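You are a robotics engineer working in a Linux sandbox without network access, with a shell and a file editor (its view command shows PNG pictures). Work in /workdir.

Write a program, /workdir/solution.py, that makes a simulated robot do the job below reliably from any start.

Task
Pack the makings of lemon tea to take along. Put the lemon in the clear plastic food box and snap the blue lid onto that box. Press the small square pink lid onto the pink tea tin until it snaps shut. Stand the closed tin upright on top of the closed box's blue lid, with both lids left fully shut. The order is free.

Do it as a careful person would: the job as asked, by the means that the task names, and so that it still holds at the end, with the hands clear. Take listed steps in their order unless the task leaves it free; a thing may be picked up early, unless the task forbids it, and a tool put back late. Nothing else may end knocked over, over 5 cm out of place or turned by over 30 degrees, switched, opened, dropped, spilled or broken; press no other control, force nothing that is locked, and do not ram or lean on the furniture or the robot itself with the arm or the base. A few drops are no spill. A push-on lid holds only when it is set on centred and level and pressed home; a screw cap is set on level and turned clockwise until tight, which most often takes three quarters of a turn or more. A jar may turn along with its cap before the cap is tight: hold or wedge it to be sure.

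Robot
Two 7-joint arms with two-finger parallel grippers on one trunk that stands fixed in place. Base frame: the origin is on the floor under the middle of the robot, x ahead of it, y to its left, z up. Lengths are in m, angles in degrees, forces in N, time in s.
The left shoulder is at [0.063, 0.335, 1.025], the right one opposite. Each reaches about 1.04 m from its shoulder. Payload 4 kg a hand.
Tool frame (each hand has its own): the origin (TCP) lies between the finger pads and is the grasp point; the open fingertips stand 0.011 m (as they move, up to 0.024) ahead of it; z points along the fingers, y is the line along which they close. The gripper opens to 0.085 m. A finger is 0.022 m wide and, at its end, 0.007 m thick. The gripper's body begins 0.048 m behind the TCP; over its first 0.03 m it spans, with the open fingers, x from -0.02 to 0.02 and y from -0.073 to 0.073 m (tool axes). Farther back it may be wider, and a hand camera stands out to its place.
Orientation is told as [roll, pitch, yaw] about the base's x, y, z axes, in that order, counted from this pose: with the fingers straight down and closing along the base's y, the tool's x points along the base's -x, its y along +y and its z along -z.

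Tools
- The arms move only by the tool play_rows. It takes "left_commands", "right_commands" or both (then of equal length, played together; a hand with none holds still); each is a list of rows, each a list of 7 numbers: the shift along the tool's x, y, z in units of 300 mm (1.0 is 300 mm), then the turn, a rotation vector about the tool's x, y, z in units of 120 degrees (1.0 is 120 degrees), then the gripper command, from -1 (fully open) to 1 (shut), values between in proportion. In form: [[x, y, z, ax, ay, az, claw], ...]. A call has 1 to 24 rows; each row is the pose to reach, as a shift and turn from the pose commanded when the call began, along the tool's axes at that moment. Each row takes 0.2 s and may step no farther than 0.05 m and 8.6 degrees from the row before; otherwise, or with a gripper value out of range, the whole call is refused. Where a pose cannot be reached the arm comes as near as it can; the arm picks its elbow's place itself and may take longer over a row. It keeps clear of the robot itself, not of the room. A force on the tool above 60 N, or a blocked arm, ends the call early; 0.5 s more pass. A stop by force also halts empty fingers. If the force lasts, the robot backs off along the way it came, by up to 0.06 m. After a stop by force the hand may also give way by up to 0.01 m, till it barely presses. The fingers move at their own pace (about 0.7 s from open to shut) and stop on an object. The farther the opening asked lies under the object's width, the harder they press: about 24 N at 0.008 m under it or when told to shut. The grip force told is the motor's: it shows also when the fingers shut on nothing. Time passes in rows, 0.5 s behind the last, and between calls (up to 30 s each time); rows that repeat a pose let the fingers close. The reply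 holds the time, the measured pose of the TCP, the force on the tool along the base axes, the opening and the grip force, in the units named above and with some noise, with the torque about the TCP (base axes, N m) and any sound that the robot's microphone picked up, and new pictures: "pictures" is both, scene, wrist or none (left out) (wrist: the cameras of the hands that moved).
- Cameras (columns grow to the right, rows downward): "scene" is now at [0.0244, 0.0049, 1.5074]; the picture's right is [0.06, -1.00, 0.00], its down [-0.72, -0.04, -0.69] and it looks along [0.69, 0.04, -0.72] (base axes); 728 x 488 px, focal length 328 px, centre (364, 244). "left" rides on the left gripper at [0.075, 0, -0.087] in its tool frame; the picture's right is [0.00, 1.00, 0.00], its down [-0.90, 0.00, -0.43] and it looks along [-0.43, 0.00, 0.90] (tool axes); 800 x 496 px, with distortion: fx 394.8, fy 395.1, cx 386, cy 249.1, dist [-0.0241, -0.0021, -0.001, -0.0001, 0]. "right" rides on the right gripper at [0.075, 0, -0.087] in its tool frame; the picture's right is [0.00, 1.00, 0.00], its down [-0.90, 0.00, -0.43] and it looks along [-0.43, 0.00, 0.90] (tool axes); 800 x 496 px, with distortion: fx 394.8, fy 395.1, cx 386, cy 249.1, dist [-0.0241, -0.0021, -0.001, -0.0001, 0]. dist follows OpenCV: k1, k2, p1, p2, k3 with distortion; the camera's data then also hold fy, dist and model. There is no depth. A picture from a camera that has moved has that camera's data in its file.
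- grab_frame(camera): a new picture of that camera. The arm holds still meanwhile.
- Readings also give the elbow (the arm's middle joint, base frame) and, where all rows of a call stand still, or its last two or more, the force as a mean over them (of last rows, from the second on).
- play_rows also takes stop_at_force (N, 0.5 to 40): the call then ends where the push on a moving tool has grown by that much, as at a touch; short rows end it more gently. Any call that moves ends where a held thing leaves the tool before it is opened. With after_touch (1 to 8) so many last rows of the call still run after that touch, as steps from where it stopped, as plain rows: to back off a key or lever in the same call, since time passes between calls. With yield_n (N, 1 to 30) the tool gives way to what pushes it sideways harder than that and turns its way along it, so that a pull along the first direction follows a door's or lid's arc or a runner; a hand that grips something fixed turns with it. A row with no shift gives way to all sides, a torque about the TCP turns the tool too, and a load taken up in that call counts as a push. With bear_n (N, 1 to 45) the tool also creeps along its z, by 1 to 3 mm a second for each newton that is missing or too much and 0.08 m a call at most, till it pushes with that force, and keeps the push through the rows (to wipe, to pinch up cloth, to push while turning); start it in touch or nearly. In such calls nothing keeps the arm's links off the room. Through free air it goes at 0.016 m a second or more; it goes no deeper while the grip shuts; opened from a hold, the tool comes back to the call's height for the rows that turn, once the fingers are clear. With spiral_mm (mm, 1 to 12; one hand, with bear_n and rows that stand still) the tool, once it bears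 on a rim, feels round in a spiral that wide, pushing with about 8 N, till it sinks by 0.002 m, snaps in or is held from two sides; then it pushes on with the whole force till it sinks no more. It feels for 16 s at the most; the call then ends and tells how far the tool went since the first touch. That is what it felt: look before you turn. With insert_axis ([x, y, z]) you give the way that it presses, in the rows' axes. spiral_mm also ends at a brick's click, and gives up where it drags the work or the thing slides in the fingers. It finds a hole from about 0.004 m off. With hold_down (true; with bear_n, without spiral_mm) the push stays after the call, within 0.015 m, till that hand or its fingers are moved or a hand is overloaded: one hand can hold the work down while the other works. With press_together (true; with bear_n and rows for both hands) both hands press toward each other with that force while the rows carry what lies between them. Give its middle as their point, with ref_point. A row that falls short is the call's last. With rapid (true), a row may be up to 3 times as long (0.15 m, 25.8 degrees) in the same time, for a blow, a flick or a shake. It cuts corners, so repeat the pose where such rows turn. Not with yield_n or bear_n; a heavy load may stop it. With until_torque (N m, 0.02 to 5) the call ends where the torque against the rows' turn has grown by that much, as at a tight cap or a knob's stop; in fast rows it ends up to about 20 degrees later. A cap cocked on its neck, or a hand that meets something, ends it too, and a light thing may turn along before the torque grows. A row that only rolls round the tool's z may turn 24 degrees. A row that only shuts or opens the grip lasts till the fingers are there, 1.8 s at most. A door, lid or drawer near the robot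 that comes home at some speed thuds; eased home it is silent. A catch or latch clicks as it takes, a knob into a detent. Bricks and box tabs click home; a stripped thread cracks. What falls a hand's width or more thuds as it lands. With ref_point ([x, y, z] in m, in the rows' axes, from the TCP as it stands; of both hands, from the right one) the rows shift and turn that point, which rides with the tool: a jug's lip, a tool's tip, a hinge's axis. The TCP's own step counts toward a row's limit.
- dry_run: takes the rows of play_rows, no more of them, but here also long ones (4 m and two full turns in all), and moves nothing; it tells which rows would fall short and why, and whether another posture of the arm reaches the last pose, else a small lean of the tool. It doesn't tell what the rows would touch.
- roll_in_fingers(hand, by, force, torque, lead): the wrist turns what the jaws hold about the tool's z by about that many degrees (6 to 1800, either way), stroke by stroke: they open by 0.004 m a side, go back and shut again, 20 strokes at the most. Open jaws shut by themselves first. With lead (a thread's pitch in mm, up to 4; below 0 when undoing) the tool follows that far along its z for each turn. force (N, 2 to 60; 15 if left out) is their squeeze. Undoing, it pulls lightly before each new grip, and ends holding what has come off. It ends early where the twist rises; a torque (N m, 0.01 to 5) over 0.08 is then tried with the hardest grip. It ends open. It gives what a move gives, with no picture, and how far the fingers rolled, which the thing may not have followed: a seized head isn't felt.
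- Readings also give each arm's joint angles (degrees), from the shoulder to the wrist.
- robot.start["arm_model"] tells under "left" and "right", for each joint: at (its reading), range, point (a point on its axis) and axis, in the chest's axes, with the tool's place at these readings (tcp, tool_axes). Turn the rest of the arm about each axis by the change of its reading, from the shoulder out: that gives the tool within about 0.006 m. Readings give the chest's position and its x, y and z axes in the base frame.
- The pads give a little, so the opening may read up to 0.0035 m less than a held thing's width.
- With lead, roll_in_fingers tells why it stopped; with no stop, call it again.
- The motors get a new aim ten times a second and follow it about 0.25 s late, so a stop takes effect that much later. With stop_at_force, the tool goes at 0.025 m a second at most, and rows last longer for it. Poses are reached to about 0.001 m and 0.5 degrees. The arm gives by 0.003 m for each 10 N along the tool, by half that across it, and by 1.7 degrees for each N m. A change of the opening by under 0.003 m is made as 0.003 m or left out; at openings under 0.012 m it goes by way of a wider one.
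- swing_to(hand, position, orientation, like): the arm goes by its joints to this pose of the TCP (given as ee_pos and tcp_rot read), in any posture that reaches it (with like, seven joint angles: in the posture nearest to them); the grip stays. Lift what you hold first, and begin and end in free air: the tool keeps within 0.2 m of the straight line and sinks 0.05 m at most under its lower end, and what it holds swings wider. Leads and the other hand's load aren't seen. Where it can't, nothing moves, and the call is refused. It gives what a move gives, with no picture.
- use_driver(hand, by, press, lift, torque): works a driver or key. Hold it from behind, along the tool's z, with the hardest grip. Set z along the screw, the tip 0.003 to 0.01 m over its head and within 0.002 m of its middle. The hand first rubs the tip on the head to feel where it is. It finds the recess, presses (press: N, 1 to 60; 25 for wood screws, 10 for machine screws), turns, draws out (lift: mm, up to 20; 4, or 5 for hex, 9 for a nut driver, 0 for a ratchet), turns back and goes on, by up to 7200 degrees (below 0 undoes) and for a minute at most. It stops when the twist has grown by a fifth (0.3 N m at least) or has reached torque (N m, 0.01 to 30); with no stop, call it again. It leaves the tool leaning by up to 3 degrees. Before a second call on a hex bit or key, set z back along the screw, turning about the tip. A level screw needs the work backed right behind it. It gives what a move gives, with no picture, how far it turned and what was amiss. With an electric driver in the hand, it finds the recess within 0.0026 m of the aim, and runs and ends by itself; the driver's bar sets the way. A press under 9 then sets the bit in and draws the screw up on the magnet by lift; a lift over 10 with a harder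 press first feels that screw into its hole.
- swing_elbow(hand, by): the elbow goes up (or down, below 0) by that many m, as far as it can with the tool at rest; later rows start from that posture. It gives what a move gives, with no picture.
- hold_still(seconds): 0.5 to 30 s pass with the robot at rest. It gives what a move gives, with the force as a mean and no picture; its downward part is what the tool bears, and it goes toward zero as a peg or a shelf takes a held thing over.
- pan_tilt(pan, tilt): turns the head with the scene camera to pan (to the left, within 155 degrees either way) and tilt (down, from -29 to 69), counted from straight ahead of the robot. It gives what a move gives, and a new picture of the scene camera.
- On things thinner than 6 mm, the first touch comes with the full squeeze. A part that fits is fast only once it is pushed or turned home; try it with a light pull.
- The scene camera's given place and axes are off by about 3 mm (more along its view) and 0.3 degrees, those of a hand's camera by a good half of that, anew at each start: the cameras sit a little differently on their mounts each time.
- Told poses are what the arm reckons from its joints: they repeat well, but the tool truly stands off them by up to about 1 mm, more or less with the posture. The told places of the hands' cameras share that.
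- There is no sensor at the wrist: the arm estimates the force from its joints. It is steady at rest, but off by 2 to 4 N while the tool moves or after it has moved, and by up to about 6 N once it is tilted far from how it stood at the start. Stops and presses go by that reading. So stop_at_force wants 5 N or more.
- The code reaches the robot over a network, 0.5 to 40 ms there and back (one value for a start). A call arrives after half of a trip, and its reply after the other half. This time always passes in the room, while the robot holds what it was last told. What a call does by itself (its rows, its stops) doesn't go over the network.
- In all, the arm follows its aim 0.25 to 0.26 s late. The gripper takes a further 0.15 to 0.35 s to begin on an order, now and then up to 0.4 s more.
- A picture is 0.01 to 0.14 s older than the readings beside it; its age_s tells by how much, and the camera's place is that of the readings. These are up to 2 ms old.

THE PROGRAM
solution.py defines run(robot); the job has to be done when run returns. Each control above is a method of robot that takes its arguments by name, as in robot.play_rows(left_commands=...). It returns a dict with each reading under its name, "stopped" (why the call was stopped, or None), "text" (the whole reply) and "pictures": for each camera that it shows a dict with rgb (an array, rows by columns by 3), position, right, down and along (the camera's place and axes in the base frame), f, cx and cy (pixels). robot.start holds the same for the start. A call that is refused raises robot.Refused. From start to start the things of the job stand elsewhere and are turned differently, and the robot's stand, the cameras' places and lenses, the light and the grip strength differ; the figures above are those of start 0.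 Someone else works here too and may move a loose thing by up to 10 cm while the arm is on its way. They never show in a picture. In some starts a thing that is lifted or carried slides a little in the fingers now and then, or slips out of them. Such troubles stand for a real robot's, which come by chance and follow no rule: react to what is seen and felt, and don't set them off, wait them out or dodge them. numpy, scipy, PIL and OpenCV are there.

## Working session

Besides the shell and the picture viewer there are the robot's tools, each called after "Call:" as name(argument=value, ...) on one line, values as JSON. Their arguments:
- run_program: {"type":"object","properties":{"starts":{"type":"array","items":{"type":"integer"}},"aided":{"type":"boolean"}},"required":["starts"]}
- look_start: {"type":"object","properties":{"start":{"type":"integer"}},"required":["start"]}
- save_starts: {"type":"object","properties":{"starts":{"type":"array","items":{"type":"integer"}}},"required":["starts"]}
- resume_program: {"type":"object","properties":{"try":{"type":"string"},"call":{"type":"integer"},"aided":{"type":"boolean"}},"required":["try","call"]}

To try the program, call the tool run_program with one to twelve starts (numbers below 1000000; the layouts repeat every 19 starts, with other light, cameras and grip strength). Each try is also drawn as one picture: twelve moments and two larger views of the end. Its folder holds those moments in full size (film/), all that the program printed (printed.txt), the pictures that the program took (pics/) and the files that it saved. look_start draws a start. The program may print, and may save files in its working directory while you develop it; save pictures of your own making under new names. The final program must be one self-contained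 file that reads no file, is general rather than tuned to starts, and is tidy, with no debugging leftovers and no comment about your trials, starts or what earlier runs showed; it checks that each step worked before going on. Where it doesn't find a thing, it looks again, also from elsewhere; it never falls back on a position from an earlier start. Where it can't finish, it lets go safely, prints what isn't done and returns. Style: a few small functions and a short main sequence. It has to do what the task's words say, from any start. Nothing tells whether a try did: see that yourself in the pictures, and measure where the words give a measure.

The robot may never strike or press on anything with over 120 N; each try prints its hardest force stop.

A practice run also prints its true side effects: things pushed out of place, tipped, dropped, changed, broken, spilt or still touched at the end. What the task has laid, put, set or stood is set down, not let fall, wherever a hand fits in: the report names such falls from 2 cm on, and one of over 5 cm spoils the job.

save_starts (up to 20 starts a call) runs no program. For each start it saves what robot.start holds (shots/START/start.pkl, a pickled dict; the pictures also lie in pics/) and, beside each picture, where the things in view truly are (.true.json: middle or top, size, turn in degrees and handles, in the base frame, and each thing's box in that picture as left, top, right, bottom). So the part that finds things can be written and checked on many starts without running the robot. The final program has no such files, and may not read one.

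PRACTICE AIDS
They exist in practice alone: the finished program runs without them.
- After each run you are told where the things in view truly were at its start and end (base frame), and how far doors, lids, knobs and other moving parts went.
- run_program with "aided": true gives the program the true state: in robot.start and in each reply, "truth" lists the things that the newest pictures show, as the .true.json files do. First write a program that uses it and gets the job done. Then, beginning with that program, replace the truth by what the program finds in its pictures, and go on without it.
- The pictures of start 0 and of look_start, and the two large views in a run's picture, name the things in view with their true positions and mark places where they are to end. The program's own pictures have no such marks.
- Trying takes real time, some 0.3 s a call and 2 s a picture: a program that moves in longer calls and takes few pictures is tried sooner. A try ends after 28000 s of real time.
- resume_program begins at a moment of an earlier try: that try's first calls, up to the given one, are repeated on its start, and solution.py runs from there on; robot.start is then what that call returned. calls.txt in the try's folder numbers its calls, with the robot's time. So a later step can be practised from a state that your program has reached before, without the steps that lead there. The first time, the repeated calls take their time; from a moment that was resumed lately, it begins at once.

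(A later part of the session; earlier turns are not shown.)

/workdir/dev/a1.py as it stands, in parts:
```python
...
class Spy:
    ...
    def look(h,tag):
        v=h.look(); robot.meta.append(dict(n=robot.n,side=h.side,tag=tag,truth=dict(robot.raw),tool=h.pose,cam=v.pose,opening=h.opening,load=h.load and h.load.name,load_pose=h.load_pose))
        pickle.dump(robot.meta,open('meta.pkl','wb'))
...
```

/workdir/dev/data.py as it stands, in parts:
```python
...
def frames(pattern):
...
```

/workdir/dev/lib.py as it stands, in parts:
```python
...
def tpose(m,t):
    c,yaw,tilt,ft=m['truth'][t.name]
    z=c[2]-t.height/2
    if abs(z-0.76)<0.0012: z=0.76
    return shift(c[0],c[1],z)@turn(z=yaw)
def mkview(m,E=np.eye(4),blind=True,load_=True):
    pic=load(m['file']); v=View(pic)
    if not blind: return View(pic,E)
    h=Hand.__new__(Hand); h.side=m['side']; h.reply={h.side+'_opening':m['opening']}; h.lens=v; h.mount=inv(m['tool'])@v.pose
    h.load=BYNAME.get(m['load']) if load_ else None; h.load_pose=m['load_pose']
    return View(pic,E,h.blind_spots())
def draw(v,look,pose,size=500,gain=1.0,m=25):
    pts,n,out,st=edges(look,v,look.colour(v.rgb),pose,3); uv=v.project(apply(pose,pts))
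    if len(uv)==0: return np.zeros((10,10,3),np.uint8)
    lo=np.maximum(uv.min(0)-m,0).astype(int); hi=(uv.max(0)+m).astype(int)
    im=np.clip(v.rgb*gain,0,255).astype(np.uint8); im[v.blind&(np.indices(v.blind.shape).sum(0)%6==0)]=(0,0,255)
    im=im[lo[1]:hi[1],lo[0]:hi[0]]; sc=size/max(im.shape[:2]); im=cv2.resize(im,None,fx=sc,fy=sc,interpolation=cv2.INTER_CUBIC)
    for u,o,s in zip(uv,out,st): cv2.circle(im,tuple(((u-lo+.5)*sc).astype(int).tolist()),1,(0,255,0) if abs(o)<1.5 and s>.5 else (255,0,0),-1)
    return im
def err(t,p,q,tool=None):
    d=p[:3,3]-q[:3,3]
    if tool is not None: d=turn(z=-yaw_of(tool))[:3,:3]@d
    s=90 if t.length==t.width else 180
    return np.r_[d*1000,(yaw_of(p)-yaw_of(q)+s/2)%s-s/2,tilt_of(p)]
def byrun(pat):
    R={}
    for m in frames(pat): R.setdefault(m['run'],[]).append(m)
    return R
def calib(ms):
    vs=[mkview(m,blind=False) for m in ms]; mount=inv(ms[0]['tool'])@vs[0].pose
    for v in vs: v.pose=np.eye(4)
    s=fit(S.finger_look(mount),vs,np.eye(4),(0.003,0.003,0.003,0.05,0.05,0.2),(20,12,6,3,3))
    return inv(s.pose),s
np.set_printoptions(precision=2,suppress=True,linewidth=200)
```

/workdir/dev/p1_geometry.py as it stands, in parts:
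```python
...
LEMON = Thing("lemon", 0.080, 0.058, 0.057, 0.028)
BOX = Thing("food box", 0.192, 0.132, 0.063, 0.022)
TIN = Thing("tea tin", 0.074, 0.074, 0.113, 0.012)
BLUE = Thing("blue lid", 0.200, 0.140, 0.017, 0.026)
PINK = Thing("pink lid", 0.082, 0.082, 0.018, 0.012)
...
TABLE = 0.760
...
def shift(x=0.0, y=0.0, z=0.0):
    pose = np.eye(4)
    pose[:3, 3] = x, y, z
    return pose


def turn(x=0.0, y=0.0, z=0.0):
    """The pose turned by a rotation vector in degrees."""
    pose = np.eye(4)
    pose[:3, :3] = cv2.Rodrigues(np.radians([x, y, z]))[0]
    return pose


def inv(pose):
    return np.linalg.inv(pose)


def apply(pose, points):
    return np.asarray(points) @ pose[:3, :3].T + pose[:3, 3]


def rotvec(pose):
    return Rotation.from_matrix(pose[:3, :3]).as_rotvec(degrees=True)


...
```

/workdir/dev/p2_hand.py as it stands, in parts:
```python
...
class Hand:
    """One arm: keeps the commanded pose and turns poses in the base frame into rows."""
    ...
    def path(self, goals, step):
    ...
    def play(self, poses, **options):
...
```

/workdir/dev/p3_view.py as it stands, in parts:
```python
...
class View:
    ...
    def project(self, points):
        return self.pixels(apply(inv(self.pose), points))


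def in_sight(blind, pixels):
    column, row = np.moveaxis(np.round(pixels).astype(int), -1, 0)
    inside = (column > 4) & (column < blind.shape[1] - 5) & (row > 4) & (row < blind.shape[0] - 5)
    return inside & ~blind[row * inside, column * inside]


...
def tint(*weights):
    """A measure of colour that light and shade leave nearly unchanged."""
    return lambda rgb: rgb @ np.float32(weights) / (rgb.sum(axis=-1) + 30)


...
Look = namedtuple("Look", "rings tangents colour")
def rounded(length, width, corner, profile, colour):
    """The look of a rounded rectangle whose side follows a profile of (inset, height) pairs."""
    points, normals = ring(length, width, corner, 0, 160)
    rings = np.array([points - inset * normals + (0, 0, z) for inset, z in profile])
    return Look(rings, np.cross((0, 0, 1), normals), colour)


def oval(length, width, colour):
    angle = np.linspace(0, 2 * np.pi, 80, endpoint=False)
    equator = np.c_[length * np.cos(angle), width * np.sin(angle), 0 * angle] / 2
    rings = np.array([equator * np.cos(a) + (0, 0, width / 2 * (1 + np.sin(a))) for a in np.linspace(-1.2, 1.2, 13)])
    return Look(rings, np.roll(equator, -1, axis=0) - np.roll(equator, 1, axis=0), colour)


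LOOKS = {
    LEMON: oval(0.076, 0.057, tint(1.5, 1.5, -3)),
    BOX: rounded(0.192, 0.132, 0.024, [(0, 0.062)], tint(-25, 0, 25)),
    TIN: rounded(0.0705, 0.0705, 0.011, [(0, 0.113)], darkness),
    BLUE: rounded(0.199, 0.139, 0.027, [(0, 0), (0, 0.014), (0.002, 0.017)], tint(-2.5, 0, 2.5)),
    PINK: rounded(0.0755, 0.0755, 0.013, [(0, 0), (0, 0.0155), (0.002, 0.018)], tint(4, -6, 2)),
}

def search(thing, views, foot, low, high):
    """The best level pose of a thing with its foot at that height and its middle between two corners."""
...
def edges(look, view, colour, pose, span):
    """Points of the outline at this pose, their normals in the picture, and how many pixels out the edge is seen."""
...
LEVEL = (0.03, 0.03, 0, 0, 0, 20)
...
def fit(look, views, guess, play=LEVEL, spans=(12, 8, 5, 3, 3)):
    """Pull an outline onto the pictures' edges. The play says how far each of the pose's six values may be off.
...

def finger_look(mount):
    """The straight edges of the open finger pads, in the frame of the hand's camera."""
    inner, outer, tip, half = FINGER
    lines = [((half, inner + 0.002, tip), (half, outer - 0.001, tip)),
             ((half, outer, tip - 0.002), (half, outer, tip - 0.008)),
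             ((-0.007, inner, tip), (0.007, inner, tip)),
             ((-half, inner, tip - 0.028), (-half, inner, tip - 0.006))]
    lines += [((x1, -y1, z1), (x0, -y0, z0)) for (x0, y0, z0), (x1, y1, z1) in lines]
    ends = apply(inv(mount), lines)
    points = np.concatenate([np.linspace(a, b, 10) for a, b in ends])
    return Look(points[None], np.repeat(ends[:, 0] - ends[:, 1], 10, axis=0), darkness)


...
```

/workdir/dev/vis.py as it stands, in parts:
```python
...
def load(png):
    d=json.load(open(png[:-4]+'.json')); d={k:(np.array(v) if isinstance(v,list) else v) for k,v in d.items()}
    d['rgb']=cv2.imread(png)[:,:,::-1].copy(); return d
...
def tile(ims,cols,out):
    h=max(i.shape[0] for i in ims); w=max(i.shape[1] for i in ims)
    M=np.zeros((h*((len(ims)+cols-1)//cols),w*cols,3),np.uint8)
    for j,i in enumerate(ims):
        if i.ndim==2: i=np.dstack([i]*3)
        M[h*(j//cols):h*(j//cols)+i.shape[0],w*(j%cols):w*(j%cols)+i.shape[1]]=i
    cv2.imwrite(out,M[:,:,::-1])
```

```bash
cd /workdir && cat runs/009_start13/pics/003_left.json; echo; cat > t2.py <<'EOF'
import pickle,numpy as np
st=pickle.load(open('shots/3/start.pkl','rb'))
print({k:v for k,v in st['pictures']['left'].items() if k!='rgb'}); print(st['left_ee_pos'],st['left_tcp_rot']); print([k for k in st])
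M=pickle.load(open('runs/009_start13/meta.pkl','rb')); print(M[0]['cam'])
EOF
python t2.py; head -12 runs/009_start13/log.txt | cut -c1-220; head -c 1500 runs/009_start13/calls.txt
```

```text
{"position": [0.673, 0.2999, 1.1906], "right": [-0.0033, -1.0, 0.0016], "down": [-0.9997, 0.0034, 0.0214], "along": [-0.0214, -0.0015, -0.9997], "f": 394.8, "cx": 386.0, "cy": 249.1, "fy": 395.1, "dist": [-0.0241, -0.0021, -0.001, -0.0001, 0], "model": "radial", "age_s": 0.033}
{'position': array([0.2128, 0.5942, 1.1379]), 'right': array([-6.e-04,  1.e+00, -1.e-04]), 'down': array([9.032e-01, 6.000e-04, 4.293e-01]), 'along': array([ 4.293e-01,  2.000e-04, -9.032e-01]), 'f': 394.8, 'cx': 386.0, 'cy': 249.1, 'fy': 395.1, 'dist': array([-0.0241, -0.0021, -0.001 , -0.0001,  0.    ]), 'model': 'radial', 'age_s': 0.028}
[0.2875, 0.5941, 1.0504] [0.0, 0.0, 0.0]
['stopped', 'text', 'time_s', 'left_ee_pos', 'left_tcp_rot', 'left_contact_force', 'left_moment', 'left_opening', 'left_gripper_force', 'left_joint angles', 'left_elbow', 'right_ee_pos', 'right_tcp_rot', 'right_contact_force', 'right_moment', 'right_opening', 'right_gripper_force', 'right_joint angles', 'right_elbow', 'chest position', 'chest axes', 'head pan, tilt', 'pictures', 'arm_model']
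[[-0.00333366 -0.99976535 -0.02140409  0.673     ]
 [-0.99999319  0.00336684 -0.00151455  0.2999    ]
 [ 0.00158626  0.0213989  -0.99976976  1.1906    ]
 [ 0.          0.          0.          1.        ]]
      TRUE lemon [0.759, 0.445, 0.788] -88.0 0 [0.76, 0.817]
      TRUE food box [0.675, -0.117, 0.791] 19.0 0 [0.76, 0.823]
      TRUE tea tin [0.707, 0.068, 0.816] -72.0 0 [0.76, 0.873]
      TRUE blue lid [0.72, -0.35, 0.768] -90.0 0 [0.76, 0.777]
      TRUE pink lid [0.7, 0.25, 0.769] -90.0 0 [0.76, 0.778]
  1 t5.5 l n24 [0.6399, 0.2995, 1.0804] [0.1, 24.2, 179.8] F [-1.8, -0.2, 0.2] op 0.0853 [-1, 20, -7, 80, 5, 55, -6]
  2 grab_frame {'camera': 'left'}
  3 t11.0 r n24 [0.6393, -0.1194, 1.0799] [0.1, 24.2, -179.9] F [-0.7, 0.3, -0.6] op 0.0853 [22, 26, -4, 70, 14, 61, -30]
  4 grab_frame {'camera': 'right'}
  5 t13.6 l n10 [0.4992, 0.5503, 1.0499] [-0.1, 20.1, -179.9] F [-0.3, -0.7, 0.9] op 0.0853 [-36, 13, -3, 93, -12, 56, 38]
  6 t17.1 r n14 [0.4995, -0.5504, 1.0506] [0.0, 19.9, -179.8] F [-1.4, 0.2, 0.8] op 0.0853 [-31, 13, 2, 93, -14, 57, 40]
  7 pan_tilt {'pan': 5, 'tilt': 45}
1 5.5 s play_rows
2 5.5 s grab_frame
3 11.0 s play_rows
4 11.0 s grab_frame
5 13.6 s play_rows
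6 17.1 s play_rows
7 18.2 s pan_tilt
8 21.7 s play_rows
9 21.7 s grab_frame
10 25.1 s play_rows
11 29.0 s play_rows
12 29.0 s grab_frame
13 32.2 s play_rows
14 32.2 s grab_frame
15 36.1 s play_rows
16 36.1 s grab_frame
17 38.9 s play_rows
18 40.7 s play_rows
19 40.7 s grab_frame
20 45.2 s play_rows
21 45.2 s grab_frame
22 46.1 s play_rows
23 46.2 s grab_frame
24 47.7 s play_rows
25 50.5 s play_rows
26 51.6 s play_rows
27 53.0 s play_rows
28 55.4 s play_rows
29 55.4 s grab_frame
30 59.9 s play_rows
31 62.6 s play_rows
32 62.6 s grab_frame
33 67.1 s play_rows
34 67.1 s grab_frame
35 69.2 s play_rows
36 70.5 s play_rows
37 70.5 s grab_frame
38 74.7 s play_rows
39 74.7 s grab_frame
40 76.2 s play_rows
41 76.2 s grab_frame
42 77.3 s play_rows
43 77.3 s grab_frame
44 81.7 s play_rows
45 83.4 s play_rows
46 83.4 s grab_frame
47 84.5 s play_rows
48 85.2 s play_rows
49 86.9 s play_rows
50 87.0 s grab_frame
51 89.9 s play_rows
52 92.7 s play_rows
53 93.6 s play_rows
54 94.5 s play_rows
55 95.5 s play_rows
56 96.3 s play_rows
57 97.3 s play_rows
58 99.2 s play_rows
59 100.9 s play_rows
60 100.9 s grab_frame
61 104.4 s play_rows
62 107.3 s play_rows
63 107.3 s grab_frame
64 111.4 s play_rows
65 111.4 s grab_frame
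66 113.5 s play_rows
67 115.2 s play_rows
68 115.2 s grab_frame
69 120.5 s play_rows
70 122.0 s play_rows
71 122.0 s grab_frame
72 123.0 s play_rows
73 123.0 s grab_frame
74 124.1 s pl
```

```bash
cd /workdir && cat > t2.py <<'EOF'
from dev.lib import *
R=byrun('009*')
A=[]
for r,ms in list(R.items()):
    for side in ('left','right'):
        X=np.array([np.r_[(inv(m['tool'])@m['cam'])[:3,3]*1000,rotvec(inv(turn(y=-25.42)@turn(z=90))@inv(m['tool'])@m['cam'])] for m in ms if m['side']==side]); A+=list(X)
        if len(A)<120: print(r,side,len(X),X.mean(0),X.std(0))
print(np.mean(A,0),np.std(A,0))
X=[]
for s in range(20):
    st=pickle.load(open(f'shots/{s}/start.pkl','rb'))
    class Rb: start=st
    for side in ('left','right'):
        h=Hand(Rb,side); X.append(h.mount[:3,3]*1000)
        if s<2: print(st['arm_model'][side]['tcp'],st[side+'_ee_pos'],st['chest position'])
print(np.mean(X,0),np.std(X,0))
EOF
python t2.py
```

```text
009_start12 left 8 [ 74.66  -0.02 -87.3    0.02   0.     0.  ] [0.15 0.14 0.09 0.04 0.03 0.03]
009_start12 right 8 [ 74.41   0.16 -86.74   0.    -0.03   0.  ] [0.17 0.42 0.13 0.03 0.06 0.04]
009_start13 left 23 [ 75.09  -0.19 -87.15  -0.03  -0.03  -0.02] [0.19 0.23 0.17 0.04 0.05 0.03]
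009_start13 right 11 [ 75.42   0.04 -86.73  -0.02  -0.    -0.01] [0.19 0.29 0.12 0.04 0.04 0.03]
009_start14 left 23 [ 74.96   0.21 -87.3   -0.03   0.04   0.02] [0.17 0.2  0.14 0.05 0.04 0.03]
009_start14 right 11 [ 74.62  -0.23 -86.96  -0.09   0.04   0.03] [0.29 0.23 0.22 0.05 0.03 0.04]
009_start15 left 23 [ 75.24  -0.07 -87.07  -0.1    0.04  -0.05] [0.16 0.17 0.15 0.03 0.03 0.03]
009_start15 right 11 [ 75.4    0.2  -86.77  -0.12   0.04  -0.03] [0.11 0.24 0.14 0.03 0.03 0.04]
[ 74.98   0.1  -87.04  -0.05  -0.01  -0.01] [0.37 0.33 0.27 0.07 0.07 0.05]
[0.4901, 0.3905, 0.048] [0.4904, 0.3904, 1.0729] [-0.0001, 0.0, 1.0248]
[0.4508, -0.0905, 0.0151] [0.4509, -0.0908, 1.0401] [-0.0001, 0.0, 1.0248]
[0.3467, 0.7038, -0.0065] [0.3469, 0.7036, 1.0185] [0.0001, -0.0, 1.0249]
[0.4469, -0.1081, 0.0388] [0.4469, -0.108, 1.0637] [0.0001, -0.0, 1.0249]
[ 74.98  -0.11 -86.99] [0.37 0.34 0.3 ]
```

```bash
cd /workdir && python - <<'EOF'
import re
s=open('dev/p3_view.py').read()
i=s.index('def finger_look')
s=s[:i]+'''def finger_look(mount):
    """The straight edges of the open finger pads, in the frame of the hand's camera."""
    lines = [((10.0, 44.0, 8.3), (10.0, 47.5, 8.3)), ((11.0, 48.9, 5.5), (11.0, 48.9, 1.0)),
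             ((-5.0, 42.5, 11.0), (5.0, 42.5, 11.0)), ((-11.0, 42.5, -20.0), (-11.0, 42.5, 3.0))]
    lines += [((x1, -y1, z1), (x0, -y0, z0)) for (x0, y0, z0), (x1, y1, z1) in lines]
    ends = apply(inv(mount), np.array(lines) / 1000)
    points = np.concatenate([np.linspace(a, b, 10) for a, b in ends])
    return Look(points[None], np.repeat(ends[:, 0] - ends[:, 1], 10, axis=0), darkness)
'''
open('dev/p3_view.py','w').write(s)
s=open('dev/lib.py').read()
s=s.replace("""    for m in frames(pat): R.setdefault(m['run'],[]).append(m)
""","""    for m in frames(pat): R.setdefault(m['run'],[]).append(m)
    for ms in R.values():
        for side in ('left','right'):
            X=[inv(m['tool'])@m['cam'] for m in ms if m['side']==side]
            if not X: continue
            M=np.mean(X,0); M[:3,:3]=Rotation.from_matrix(M[:3,:3]).as_matrix()
            for m in ms:
                if m['side']==side: m['mount']=M
""").replace("mount=inv(ms[0]['tool'])@vs[0].pose","mount=ms[0]['mount']")
open('dev/lib.py','w').write(s)
EOF
cat > t.py <<'EOF'
from dev.lib import *
R=byrun('00[789]*')
seen=set(); O=[];Es=[];Res=[]
for r,ms in R.items():
    s=r.split('start')[1]
    if s in seen: continue
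    seen.add(s)
    for m in ms[:2]:
        E,f=calib([m]); v=mkview(m,blind=False); v.pose=np.eye(4); L=finger_look(m['mount'])
        p,n,o,stg=edges(L,v,L.colour(v.rgb),f.pose,5)
        Res.append(o); Es.append(np.r_[E[:3,3]*1000,rotvec(E),f.match])
        oth=[calib([k]) for k in ms[2:] if k['side']==m['side'] and k['opening']>0.0845][:5]
        print(s,m['side'][0],Es[-1],'others', np.array([np.abs(e[:3,3]-E[:3,3]).max()*1000 for e,f in oth]),np.array([f.match for e,f in oth]))
print(np.median(Res,0).reshape(8,10)); print(np.mean(Es,0),np.std(Es,0))
EOF
python t.py
```

```text
0 l [ 2.05 -1.26 -4.78  0.    0.   -0.02  0.53] others [0.04 6.22 6.17 6.05 6.16] [0.54 0.97 1.   0.95 0.76]
0 r [-0.65  0.08  0.76 -0.    0.    0.05  1.  ] others [0.21 0.02 0.34 0.32] [0.83 0.87 0.96 0.95]
2 l [-0.53  1.5  -0.27 -0.   -0.   -0.03  1.  ] others [0.04 0.08 0.04 0.93 7.24] [1.   0.91 1.   0.9  0.56]
2 r [-0.75  1.73 -1.4  -0.   -0.   -0.    1.  ] others [0.04 0.09 0.72 0.66 0.64] [0.97 0.98 0.72 0.98 0.99]
1 l [ 0.64  0.56 -2.97 -0.   -0.   -0.1   0.94] others [0.14 0.08 0.06 0.51 0.48] [0.87 0.92 1.   0.88 0.86]
1 r [ 1.04  2.   -3.62 -0.    0.   -0.01  1.  ] others [0.13 0.18 0.24 0.03] [0.96 0.91 0.96 0.96]
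10 l [ 0.46  1.07 -3.02 -0.   -0.   -0.02  1.  ] others [0.16 0.07 0.06 0.12] [0.84 0.93 1.   0.99]
10 r [-1.38 -0.01  1.71  0.   -0.   -0.11  1.  ] others [0.08 0.07 0.56 0.56 0.55] [0.84 0.92 1.   0.89 0.89]
11 l [-0.63  0.32 -0.94 -0.   -0.   -0.07  0.79] others [0.2  0.05 0.06 0.24 6.85] [0.83 0.88 1.   0.9  0.55]
11 r [-0.85 -0.63 -2.42  0.   -0.   -0.12  1.  ] others [0.09 0.15 0.08 0.26] [0.96 0.87 0.96 0.94]
3 l [-1.72 -0.41 -0.81 -0.   -0.   -0.02  1.  ] others [6.41 0.06 0.09 0.15 6.28] [0.59 1.   0.86 0.77 0.56]
3 r [-2.21  0.94  1.75  0.   -0.    0.07  1.  ] others [0.09 0.05 0.17 0.19] [0.87 0.91 0.97 0.95]
5 l [-0.92  1.2   1.03 -0.   -0.   -0.04  1.  ] others [0.09 0.03 0.04 1.01 7.31] [1.   1.   1.   0.89 0.55]
5 r [-1.31  0.89 -0.05  0.   -0.   -0.12  1.  ] others [0.07 0.06 0.14 0.09] [0.91 0.92 0.91 0.91]
6 l [-0.65 -0.87  0.74  0.   -0.   -0.01  1.  ] others [0.09 6.23 0.03 0.05 6.26] [0.88 0.56 1.   0.77 0.55]
6 r [ 0.44  1.66  0.32 -0.   -0.   -0.13  1.  ] others [0.04 0.11 0.27 0.66] [0.89 0.84 0.97 0.96]
7 l [ 1.   -1.35  0.71  0.    0.    0.04  0.99] others [0.15 0.03 0.09 0.3  0.07] [1.   1.   1.   0.82 0.85]
7 r [ 0.34  1.04  0.63 -0.    0.    0.    1.  ] others [0.07 0.06 0.25 0.34] [0.71 0.94 0.74 0.78]
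8 l [-0.78  1.31  1.91  0.    0.    0.08  1.  ] others [0.09 0.09 0.04 0.06] [0.88 1.   1.   0.93]
8 r [-2.25 -1.21  0.67  0.    0.    0.11  1.  ] others [0.09 0.01 0.14] [0.94 0.91 0.98]
12 l [ 0.55  0.33  0.35 -0.   -0.   -0.06  0.78] others [6.85 0.3  0.18 0.89] [0.51 0.94 1.   0.99]
12 r [-0.31 -1.14 -0.27  0.   -0.    0.03  0.94] others [0.21 0.21] [0.81 0.91]
13 l [-1.57  0.12  0.71  0.   -0.    0.    1.  ] others [0.18 0.05 0.05 0.13 6.27] [0.78 0.99 1.   0.94 0.57]
13 r [ 0.55  1.24  3.38  0.   -0.   -0.01  1.  ] others [0.22 0.14 0.27 0.06] [0.94 0.96 0.95 0.96]
14 l [ 0.03 -0.48 -0.55 -0.   -0.   -0.07  0.77] others [5.2  0.16 0.1  0.35 0.56] [0.49 0.82 0.97 0.85 0.8 ]
14 r [-0.76 -0.49  1.4   0.   -0.   -0.04  1.  ] others [0.09 0.13 0.21 0.2 ] [0.78 0.83 0.9  0.89]
15 l [-0.49  1.91  1.34 -0.   -0.   -0.06  0.94] others [0.03 0.05 0.08 0.07 6.4 ] [1.   1.   1.   0.9  0.55]
15 r [-1.06  0.25  0.31  0.   -0.   -0.01  1.  ] others [0.03 0.16 0.08 0.47] [0.85 0.92 0.84 0.78]
16 l [-0.87 -1.94 -2.93  0.   -0.    0.01  0.97] others [1.79 0.1  0.14 0.01 0.12] [0.64 0.91 0.97 1.   0.7 ]
16 r [ 0.6   0.66 -3.21 -0.    0.    0.06  1.  ] others [0.08 0.01 0.01 0.19 0.19] [0.97 0.96 0.99 0.99 0.85]
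17 l [ 0.35  0.92  1.11  0.   -0.   -0.05  0.95] others [2.62 0.08 0.06 0.68] [0.42 1.   1.   0.68]
17 r [-0.47  1.04  1.23  0.    0.    0.12  1.  ] others [0.1  0.11 0.19 0.09 0.07] [0.91 0.92 0.92 0.9  0.9 ]
18 l [ 3.09  0.73  1.11 -0.    0.   -0.06  0.79] others [0.23 0.13 0.12 0.44 0.4 ] [0.88 0.8  0.8  0.85 0.84]
18 r [ 0.66 -1.23  0.31  0.    0.    0.    1.  ] others [0.15 0.01 0.12 0.35] [0.89 0.86 0.91 0.97]
4 l [-1.1   0.81 -3.71 -0.   -0.   -0.06  0.99] others [0.83 0.04 0.09 0.49 0.41] [0.66 0.98 0.97 0.89 0.9 ]
4 r [ 1.25  0.65 -0.62 -0.   -0.   -0.08  1.  ] others [0.02 0.04 0.37 0.19] [0.91 0.88 0.91 0.91]
9 l [ 0.75  1.05  1.21 -0.    0.   -0.03  0.98] others [1.33 0.08 0.13 0.32 0.06] [0.47 0.97 1.   0.94 0.78]
9 r [-1.96  1.82  1.3  -0.   -0.    0.08  1.  ] others [0.08 0.2  0.08 0.27 0.15] [0.83 0.92 0.83 0.99 0.72]
[[ 0.11 -0.01 -0.05  0.06  0.23  0.35  0.43  0.42  0.42  0.43]
 [-0.44 -0.41 -0.41 -0.42 -0.39 -0.4  -0.38 -0.37 -0.39 -0.39]
 [-0.28 -0.29 -0.32 -0.3  -0.28 -0.27 -0.28 -0.24 -0.24 -0.24]
 [ 0.06  0.06  0.04 -0.01  0.01  0.02  0.   -0.05 -0.1  -0.05]
 [ 0.38  0.38  0.39  0.39  0.38  0.33  0.13  0.01  0.03  0.1 ]
 [-0.57 -0.57 -0.56 -0.55 -0.53 -0.53 -0.52 -0.53 -0.55 -0.57]
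 [-0.22 -0.26 -0.23 -0.2  -0.24 -0.23 -0.24 -0.25 -0.27 -0.26]
 [-0.13 -0.12 -0.07 -0.08 -0.05 -0.04 -0.02  0.02  0.02  0.  ]]
[-0.25  0.39 -0.2  -0.   -0.   -0.02  0.96] [1.14 1.03 1.86 0.   0.   0.06 0.1 ]
```

```bash
cd /workdir && python - <<'EOF'
s=open('dev/p3_view.py').read()
s=s.replace("((11.0, 48.9, 5.5), (11.0, 48.9, 1.0))","((11.0, 48.6, 5.5), (11.0, 48.6, 1.0))")
open('dev/p3_view.py','w').write(s)
s=open('dev/lib.py').read()
s+='''
def dataset(pat='00[789]*',fresh=False):
    fn='/workdir/pics/ds_'+''.join(c for c in pat if c.isalnum())+'.pkl'
    if os.path.exists(fn) and not fresh: return pickle.load(open(fn,'rb'))
    R=byrun(pat)
    for ms in R.values():
        for side in ('left','right'):
            best=None
            for m in ms:
                if m['side']==side and m['opening']>0.0845:
                    E,f=calib([m])
                    if best is None or f.match>best[0]: best=(f.match,E)
                    if best[0]>0.98: break
            for m in ms:
                if m['side']==side: m['E']=best[1]
    pickle.dump(R,open(fn,'wb')); return R
def V(m,**k): return mkview(m,m['E'],**k)
def tagged(R,*tags): return [m for ms in R.values() for m in ms if m['tag'] in tags]
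'''
open('dev/lib.py','w').write(s)
EOF
cat > t.py <<'EOF'
from dev.lib import *
import time
R=dataset(fresh=True)
for t in (LEMON,BOX,TIN,BLUE,PINK):
    X=[];ims=[];t0=time.time()
    for m in tagged(R,'top '+t.name):
        v=V(m); q=tpose(m,t)
        if m['truth'][t.name][2]>1 and t is not LEMON: continue
        f=fit(LOOKS[t],[v],q); g=fit(LOOKS[t],[v],q,(0.03,0.03,0.03,0,0,20))
        X.append(np.r_[err(t,f.pose,q,m['tool'])[[0,1,3]],f.match,f.seen,err(t,g.pose,q)[2],g.match])
        if len(ims)<8 and len(X)%3==0: ims.append(draw(v,LOOKS[t],f.pose,400))
    X=np.array(X); print(t.name,len(X),'t',(time.time()-t0)/len(X),'\n mean',X.mean(0),'\n std',X.std(0),'\n min',X.min(0),'\n max',X.max(0))
    tile(ims,4,f'pics/f_{t.name.split()[0]}.png')
EOF
python t.py
```

```text
lemon 23 t 0.050037052320397415 
 mean [-1.35 -1.52 -1.66  0.86  1.    1.63  0.88] 
 std [2.54 2.54 0.54 0.03 0.   0.53 0.02] 
 min [-4.53 -4.86 -2.73  0.81  1.    0.69  0.85] 
 max [ 3.97  4.23 -0.66  0.9   1.    2.43  0.9 ]
food box 23 t 0.05266000913537067 
 mean [-1.18 -0.3  -0.06  0.54  1.   -3.14  0.92] 
 std [0.62 0.61 0.31 0.06 0.01 0.51 0.04] 
 min [-2.52 -1.14 -0.53  0.46  0.97 -3.96  0.83] 
 max [ 0.01  1.21  0.72  0.7   1.   -1.95  0.99]
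tea tin 23 t 0.05053918258003567 
 mean [-0.49  0.01 -0.03  0.76  1.    1.49  0.73] 
 std [0.53 0.68 0.49 0.08 0.   0.83 0.03] 
 min [-1.7  -1.14 -0.89  0.56  1.   -0.24  0.66] 
 max [0.87 2.26 0.69 0.87 1.   2.5  0.79]
blue lid 24 t 0.05685967206954956 
 mean [-0.22 -0.    0.02  0.95  1.    0.25  0.94] 
 std [0.54 0.28 0.07 0.05 0.   0.46 0.01] 
 min [-1.13 -0.58 -0.12  0.79  1.   -0.84  0.92] 
 max [0.75 0.54 0.19 1.   1.   1.02 0.97]
pink lid 36 t 0.05171566539340549 
 mean [-0.64 -0.28 -0.09  0.84  1.    2.89  0.92] 
 std [0.71 0.57 0.2  0.07 0.   0.78 0.05] 
 min [-1.68 -1.28 -0.82  0.72  1.    1.33  0.74] 
 max [1.31 0.9  0.25 1.   1.   4.27 1.  ]
```

```bash
cd /workdir && python - <<'EOF'
import cv2,numpy as np
ims=[cv2.imread(f'pics/f_{n}.png') for n in ('lemon','food','tea','pink')]
W=max(i.shape[1] for i in ims)
cv2.imwrite('pics/v1.png',np.vstack([np.pad(i[:i.shape[0]//2],((0,0),(0,W-i.shape[1]),(0,0))) for i in ims]))
EOF
```

```text
(no output)
```

View /workdir/pics/v1.png

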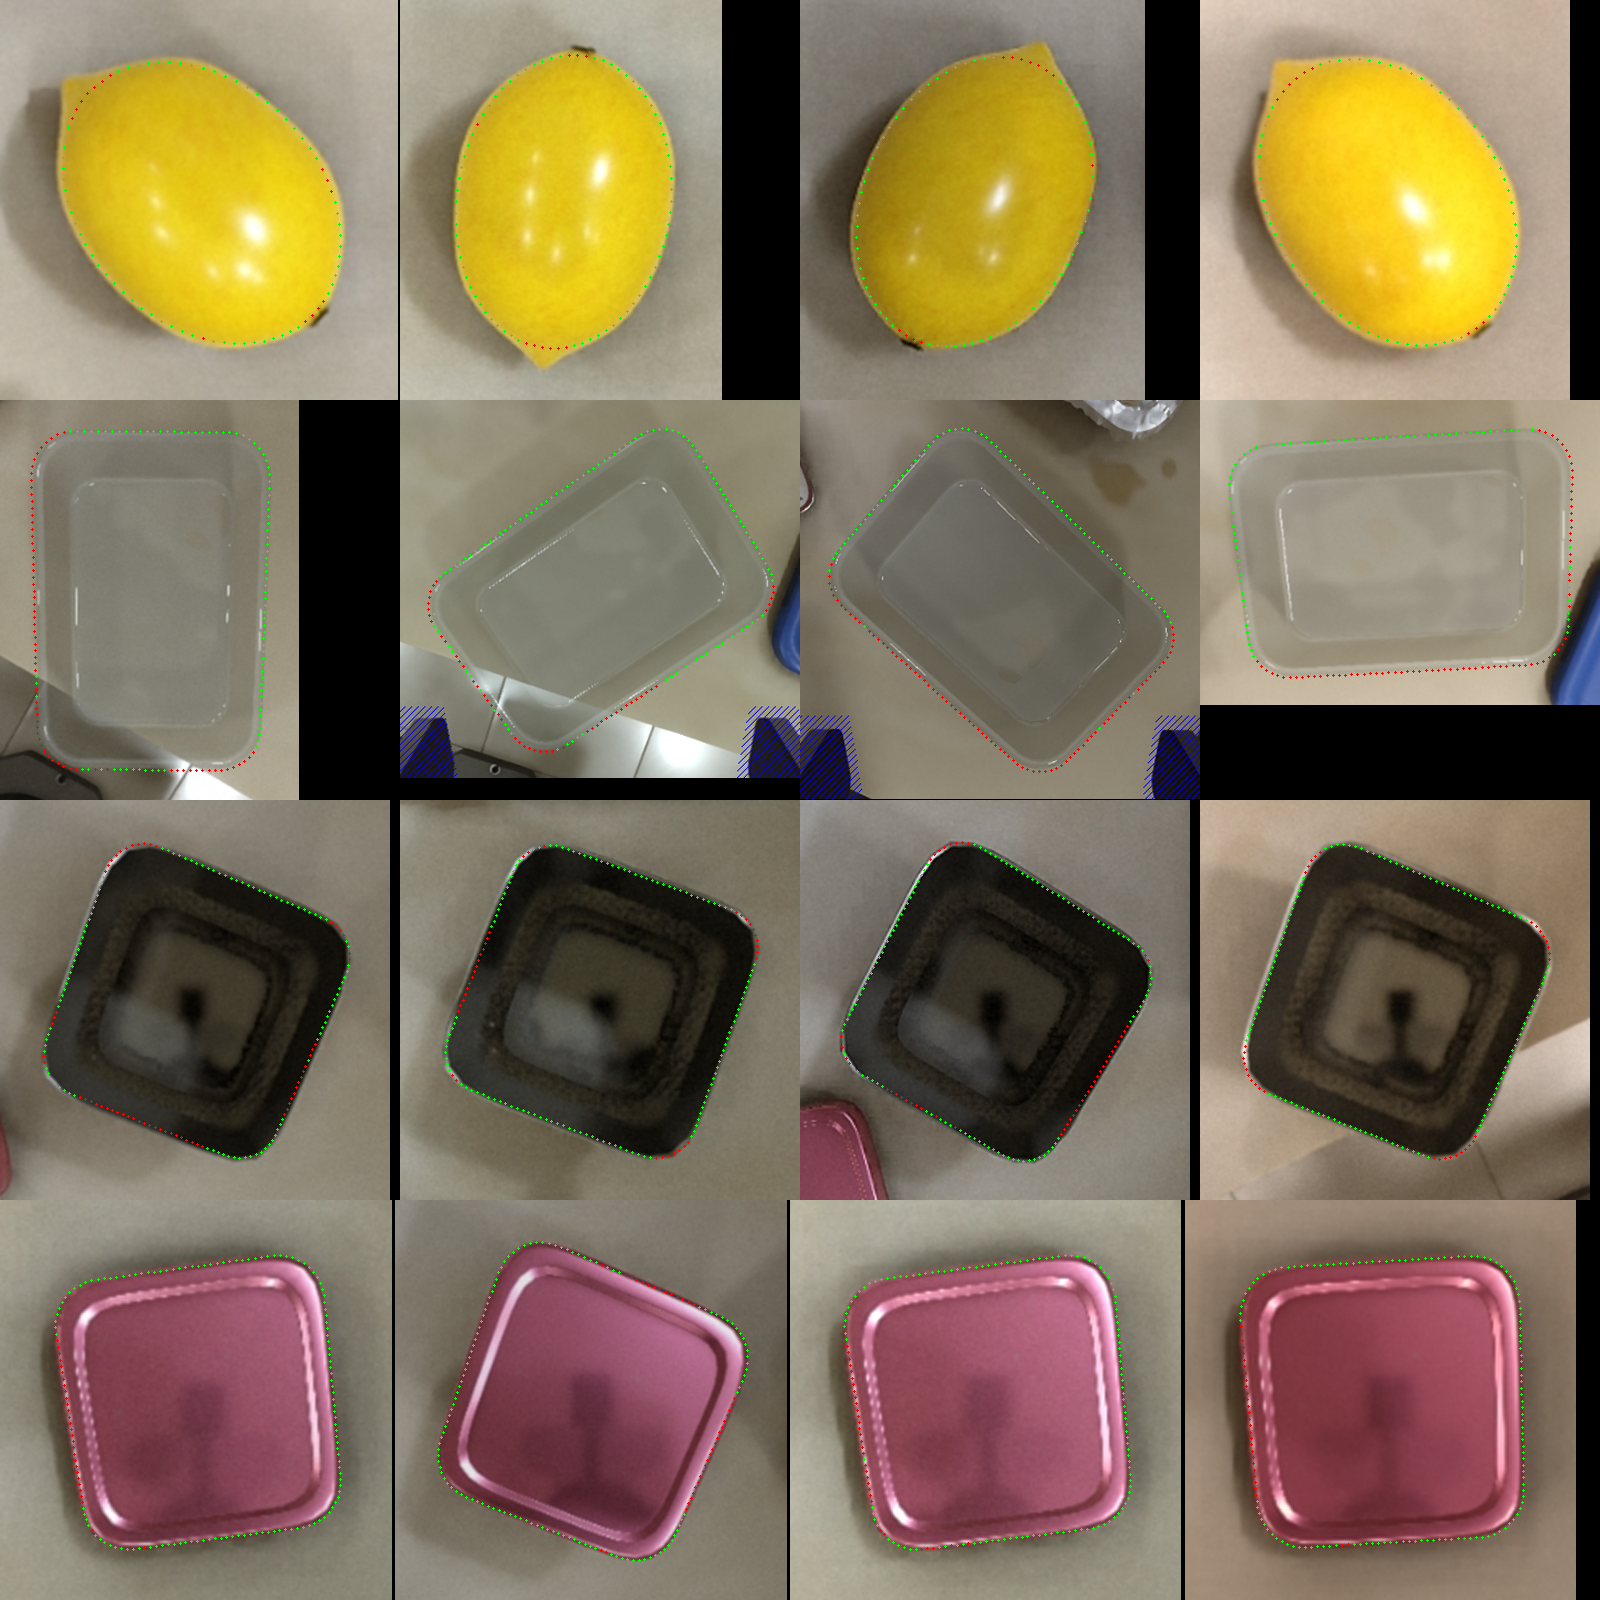

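```bash
cd /workdir && cat > dev/dims.py <<'EOF'
import sys; sys.path.insert(0,'/workdir')
from dev.lib import *
R=dataset()
def support(look,v,pose,n): return (v.project(apply(pose,look.rings))*n).sum(2).max(0)
def dims(t,make,p0,ms,play=LEVEL,iters=4):
    p=np.array(p0,float); vs=[V(m) for m in ms]; poses=[tpose(m,t) for m in ms]
    free=[i for i in range(6) if play[i]]
    for it in range(iters):
        L=make(p/1000); H=np.eye(len(p))*1; g=np.zeros(len(p)); M=[]; RES=[]
        for i,v in enumerate(vs):
            f=fit(L,[v],poses[i],play,(8,5,4)); M.append(f.match)
            if f.seen<0.5: continue
            pose=f.pose
            px=v.project(apply(pose,L.rings)); al=v.project(apply(pose,L.rings[-1]+1e-3*L.tangents))-px[-1]
            n=al[:,::-1]*(-1,1)/np.linalg.norm(al,axis=1)[:,None]
            seen=in_sight(v.blind,px[(px*n).sum(2).argmax(0),np.arange(len(n))])
            _,_,o,st=edges(L,v,L.colour(v.rgb),pose,4); s0=support(L,v,pose,n)
            Jp=np.array([(support(make((p+0.05*d)/1000),v,pose,n)-s0)/0.05 for d in np.eye(len(p))]).T[seen]
            Jq=np.array([(support(L,v,pose@shift(*d[:3]*1e-4)@turn(*d[3:]*.1),n)-s0)*10 for d in np.eye(6)[free]]).T[seen]
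            w=np.sqrt(st/(1+(o/(4 if it<2 else 2))**2)**2); Jp*=w[:,None]; Jq*=w[:,None]; r=o*w
            P=np.eye(len(r))-Jq@np.linalg.pinv(Jq); H+=Jp.T@P@Jp; g+=Jp.T@P@r
            rr=np.full(len(n),np.nan); rr[seen]=np.where(st>.5,o,np.nan); RES.append(rr)
        p+=np.linalg.solve(H,g); print(t.name,p,np.mean(M))
    print(np.nanmedian(np.array(RES).reshape(-1,len(n)//2),0)[::2])
def pick(t,*tags): return [m for m in tagged(R,*tags) if (m['truth'][t.name][2]<1 or t is LEMON) and (m['tag']!='survey' or abs(m['truth'][t.name][0][1]-m['tool'][1,3])<0.2)][::2]
if __name__=='__main__':
    dims(LEMON,lambda p:oval(p[0],p[1],LOOKS[LEMON].colour),[76,57],pick(LEMON,'top lemon'))
    dims(BOX,lambda p:rounded(p[0],p[1],p[2],[(0,p[3])],LOOKS[BOX].colour),[190,130,24,62],pick(BOX,'top food box','survey','top food box filled'))
    dims(TIN,lambda p:rounded(p[0],p[0],p[1],[(0,p[2])],LOOKS[TIN].colour),[71,13,113],pick(TIN,'top tea tin','survey','carry tea tin'))
    dims(BLUE,lambda p:rounded(p[0],p[1],p[2],[(0,p[5]),(0,p[3]),(p[4],0.017)],LOOKS[BLUE].colour),[199,139,27,14,2,0],pick(BLUE,'top blue lid','survey','hover blue lid','top blue lid loose','gripped blue lid'))
    dims(PINK,lambda p:rounded(p[0],p[0],p[1],[(p[4],0),(0,p[2]),(p[3],0.018)],LOOKS[PINK].colour),[76,13,15.5,2,0],pick(PINK,'top pink lid','survey','hover pink lid','top pink lid loose','gripped pink lid'))
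EOF
python dev/dims.py 2>&1 | grep -v Warn
```

```text
lemon [77.17 56.99] 0.8920870784049232
lemon [77.44 56.95] 0.9219480462993185
lemon [77.29 56.97] 0.9292287363360324
lemon [77.23 56.98] 0.9250722777098416
[ 2.19  0.7  -0.07 -0.65 -0.31  0.16  0.48  0.57  0.26 -0.16 -0.59 -0.49  0.01  0.59  0.8   0.45 -0.46 -0.87 -0.57  1.03]
food box [190.24 130.38  25.13  62.1 ] 0.9643825136474087
food box [190.33 130.43  25.28  62.07] 0.9628890212888028
food box [190.26 130.38  25.31  62.21] 0.9632885349765781
food box [190.24 130.36  25.32  62.25] 0.963595755537408
[-0.13 -0.16  0.04  0.04 -0.18 -0.24  0.02  0.01  0.01  0.03  0.05  0.01 -0.07  0.1   0.09  0.09  0.06  0.14  0.07  0.02  0.07 -0.    0.01 -0.01 -0.25 -0.26  0.14  0.22 -0.28 -0.14  0.07  0.1   0.03
 -0.04  0.08  0.01 -0.04 -0.02 -0.1  -0.09]
tea tin [ 70.28  13.96 114.33] 0.931913772678454
tea tin [ 70.45  14.26 113.96] 0.9574893960187729
tea tin [ 70.62  14.38 113.53] 0.9594086575893714
tea tin [ 70.69  14.42 113.35] 0.9607290764693681
[-0.48 -0.41 -0.14  0.51  0.1  -0.03 -0.57 -0.3  -0.14  0.02  0.02  0.06  0.11  0.1   0.05  0.04  0.06  0.01 -0.04 -0.21 -0.54 -0.43 -0.01  0.48  0.13 -0.1  -0.66 -0.31 -0.12 -0.01  0.06  0.12  0.11
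  0.12  0.12  0.13  0.12  0.1   0.06 -0.09]
blue lid [198.98 139.1   29.42  13.9    2.22   1.74] 0.9407014396592014
blue lid [198.81 138.95  29.68  14.29   2.11   2.78] 0.9861256239031541
blue lid [198.81 138.94  29.73  14.33   2.08   3.09] 0.9873139302976178
blue lid [198.82 138.95  29.74  14.32   2.09   3.24] 0.9871674026454211
[-0.17 -0.11  0.12  0.05  0.03 -0.18 -0.01  0.03  0.09  0.05  0.08  0.03  0.02  0.01  0.03 -0.    0.05  0.04  0.05  0.06  0.04  0.04  0.03 -0.02 -0.3  -0.19  0.09  0.06 -0.09 -0.39 -0.03  0.02  0.07
  0.05  0.03  0.09  0.07  0.07  0.04  0.05]
pink lid [76.5  15.   15.26  1.93 -0.52] 0.8778875139033968
pink lid [76.55 15.07 15.24  2.03 -0.85] 0.9419630494404172
pink lid [76.66 15.15 15.07  2.17 -0.91] 0.9511929204660858
pink lid [76.67 15.16 15.05  2.21 -0.94] 0.9507958702656095
[-0.54 -0.56  0.22  0.62  0.17 -0.35 -0.67 -0.26 -0.01  0.09  0.09  0.1   0.08  0.1   0.11  0.12  0.1   0.08 -0.02 -0.25 -0.72 -0.76  0.05  0.51  0.1  -0.33 -0.61 -0.19  0.11  0.3   0.35  0.32  0.31
  0.32  0.28  0.29  0.27  0.28  0.22 -0.02]
```

```bash
cd /workdir && python - <<'EOF'
s=open('dev/p3_view.py').read()
i=s.index('LOOKS = {'); j=s.index('}\n',i)
s=s[:i]+'''LOOKS = {
    LEMON: oval(0.077, 0.057, tint(1.5, 1.5, -3)),
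    BOX: rounded(0.1902, 0.1304, 0.0253, [(0, 0.0622)], tint(-25, 0, 25)),
    TIN: rounded(0.0707, 0.0707, 0.0144, [(0, 0.113)], darkness),
    BLUE: rounded(0.1988, 0.139, 0.0297, [(0, 0.003), (0, 0.0143), (0.002, 0.017)], tint(-2.5, 0, 2.5)),
    PINK: rounded(0.0766, 0.0766, 0.015, [(-0.0007, 0), (0, 0.015), (0.002, 0.018)], tint(4, -6, 2)),
'''+s[j:]
open('dev/p3_view.py','w').write(s)
EOF
cat > t.py <<'EOF'
from dev.lib import *
import time
R=dataset()
for t in (LEMON,BOX,TIN,BLUE,PINK):
    X=[];ims=[];tt=0
    for r,ms in R.items():
        vs=[V(m) for m in ms[:2]]; q=tpose(ms[1],t); t0=time.time()
        sc,p=search(t,vs,TABLE,(0.5,-0.5),(0.98,0.68)); tt+=time.time()-t0
        f=fit(LOOKS[t],vs,p,LEVEL,(6,4,3))
        X.append(np.r_[sc,err(t,p,q)[[0,1,3]],err(t,f.pose,q)[[0,1,3]],f.match,f.seen])
        if np.abs(X[-1][4:6]).max()>6: print('BAD',r,X[-1],q[:3,3])
    X=np.array(X); print(t.name,len(X),'t',tt/len(X),'\n mean',X.mean(0),'\n std',X.std(0),'\n min',X.min(0),'\n max',X.max(0))
    X=[]
    for m in tagged(R,'top '+t.name):
        v=V(m); q=tpose(m,t)
        if m['truth'][t.name][2]>1 and t is not LEMON: continue
        f=fit(LOOKS[t],[v],q@shift(0.003,0.002)@turn(z=3))
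        X.append(np.r_[err(t,f.pose,q,m['tool'])[[0,1,3]],f.match,f.seen])
    X=np.array(X); print(' TOP mean',X.mean(0),' std',X.std(0),' min',X.min(0),' max',X.max(0))
EOF
python t.py
```

```text
BAD 008_start11 [ 0.68  2.   -5.   -7.    1.63 -6.91  0.79  0.6   0.5 ] [0.8  0.53 0.76]
BAD 009_start13 [ 0.71  2.   -3.   -2.    2.45 -6.48  2.02  0.76  0.5 ] [0.76 0.45 0.76]
lemon 23 t 0.19259871607241424 
 mean [ 0.68 -1.04 -1.04 -1.78 -1.34 -1.98 -1.65  0.82  0.57] 
 std [0.03 2.73 2.48 8.43 2.95 2.88 3.92 0.12 0.16] 
 min [  0.6   -6.    -5.   -25.    -5.    -6.91  -9.96   0.58   0.5 ] 
 max [ 0.71  4.    5.   13.    4.99  4.32  2.23  0.97  1.  ]
 TOP mean [-1.34 -1.5  -1.6   0.9   1.  ]  std [2.53 2.56 0.55 0.01 0.  ]  min [-4.39 -4.74 -3.1   0.86  1.  ]  max [ 3.94  4.44 -0.4   0.93  1.  ]
food box 23 t 1.0825209099313486 
 mean [ 0.54 -1.26  0.43  0.13 -0.21 -0.31 -0.04  0.73  0.76] 
 std [0.08 0.94 1.17 0.9  0.87 0.78 0.32 0.1  0.1 ] 
 min [ 0.39 -3.   -1.   -2.   -2.35 -1.83 -0.67  0.51  0.59] 
 max [0.67 0.   3.   1.   1.1  1.15 0.57 0.88 0.97]
 TOP mean [-0.25 -0.15 -0.01  0.94  1.  ]  std [0.62 0.37 0.3  0.03 0.  ]  min [-1.32 -0.76 -0.63  0.87  0.99]  max [0.8  0.63 0.58 1.   1.  ]
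tea tin 23 t 0.3023142607315727 
 mean [ 0.63 -0.43  0.09 -0.43 -0.46 -0.    0.13  0.86  0.79] 
 std [0.06 0.97 1.41 2.16 0.93 1.   0.57 0.11 0.21] 
 min [ 0.45 -2.   -2.   -4.   -2.03 -1.85 -0.82  0.66  0.38] 
 max [0.7  1.   4.   4.   1.63 1.45 1.34 1.   1.  ]
 TOP mean [-0.54 -0.   -0.05  0.97  1.  ]  std [0.52 0.68 0.45 0.04 0.  ]  min [-1.72 -0.98 -0.88  0.86  1.  ]  max [0.85 2.35 0.8  1.   1.  ]
blue lid 23 t 0.6208222845326299 
 mean [ 0.64 -0.04  0.7   0.   -0.26  0.28  0.02  1.    0.48] 
 std [0.03 1.52 1.23 0.   0.91 0.9  0.12 0.01 0.03] 
 min [ 0.57 -3.   -2.    0.   -2.09 -1.46 -0.22  0.96  0.41] 
 max [0.68 2.   3.   0.   1.19 2.22 0.28 1.   0.5 ]
 TOP mean [-0.25 -0.03  0.02  1.    1.  ]  std [0.55 0.28 0.07 0.   0.  ]  min [-1.16 -0.63 -0.12  1.    1.  ]  max [0.72 0.52 0.17 1.   1.  ]
pink lid 23 t 0.12533825376759405 
 mean [ 0.56  0.    0.96  0.   -0.29 -0.14  0.2   0.8   0.7 ] 
 std [0.08 1.35 1.27 0.   0.95 0.91 0.43 0.1  0.18] 
 min [ 0.45 -2.   -2.    0.   -1.58 -1.96 -0.65  0.55  0.5 ] 
 max [0.68 2.   3.   0.   2.21 1.76 0.94 0.98 1.  ]
 TOP mean [-0.66 -0.15 -0.06  0.97  1.  ]  std [0.71 0.52 0.18 0.04 0.  ]  min [-1.79 -1.07 -0.75  0.82  1.  ]  max [1.4  1.   0.33 1.   1.  ]
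```

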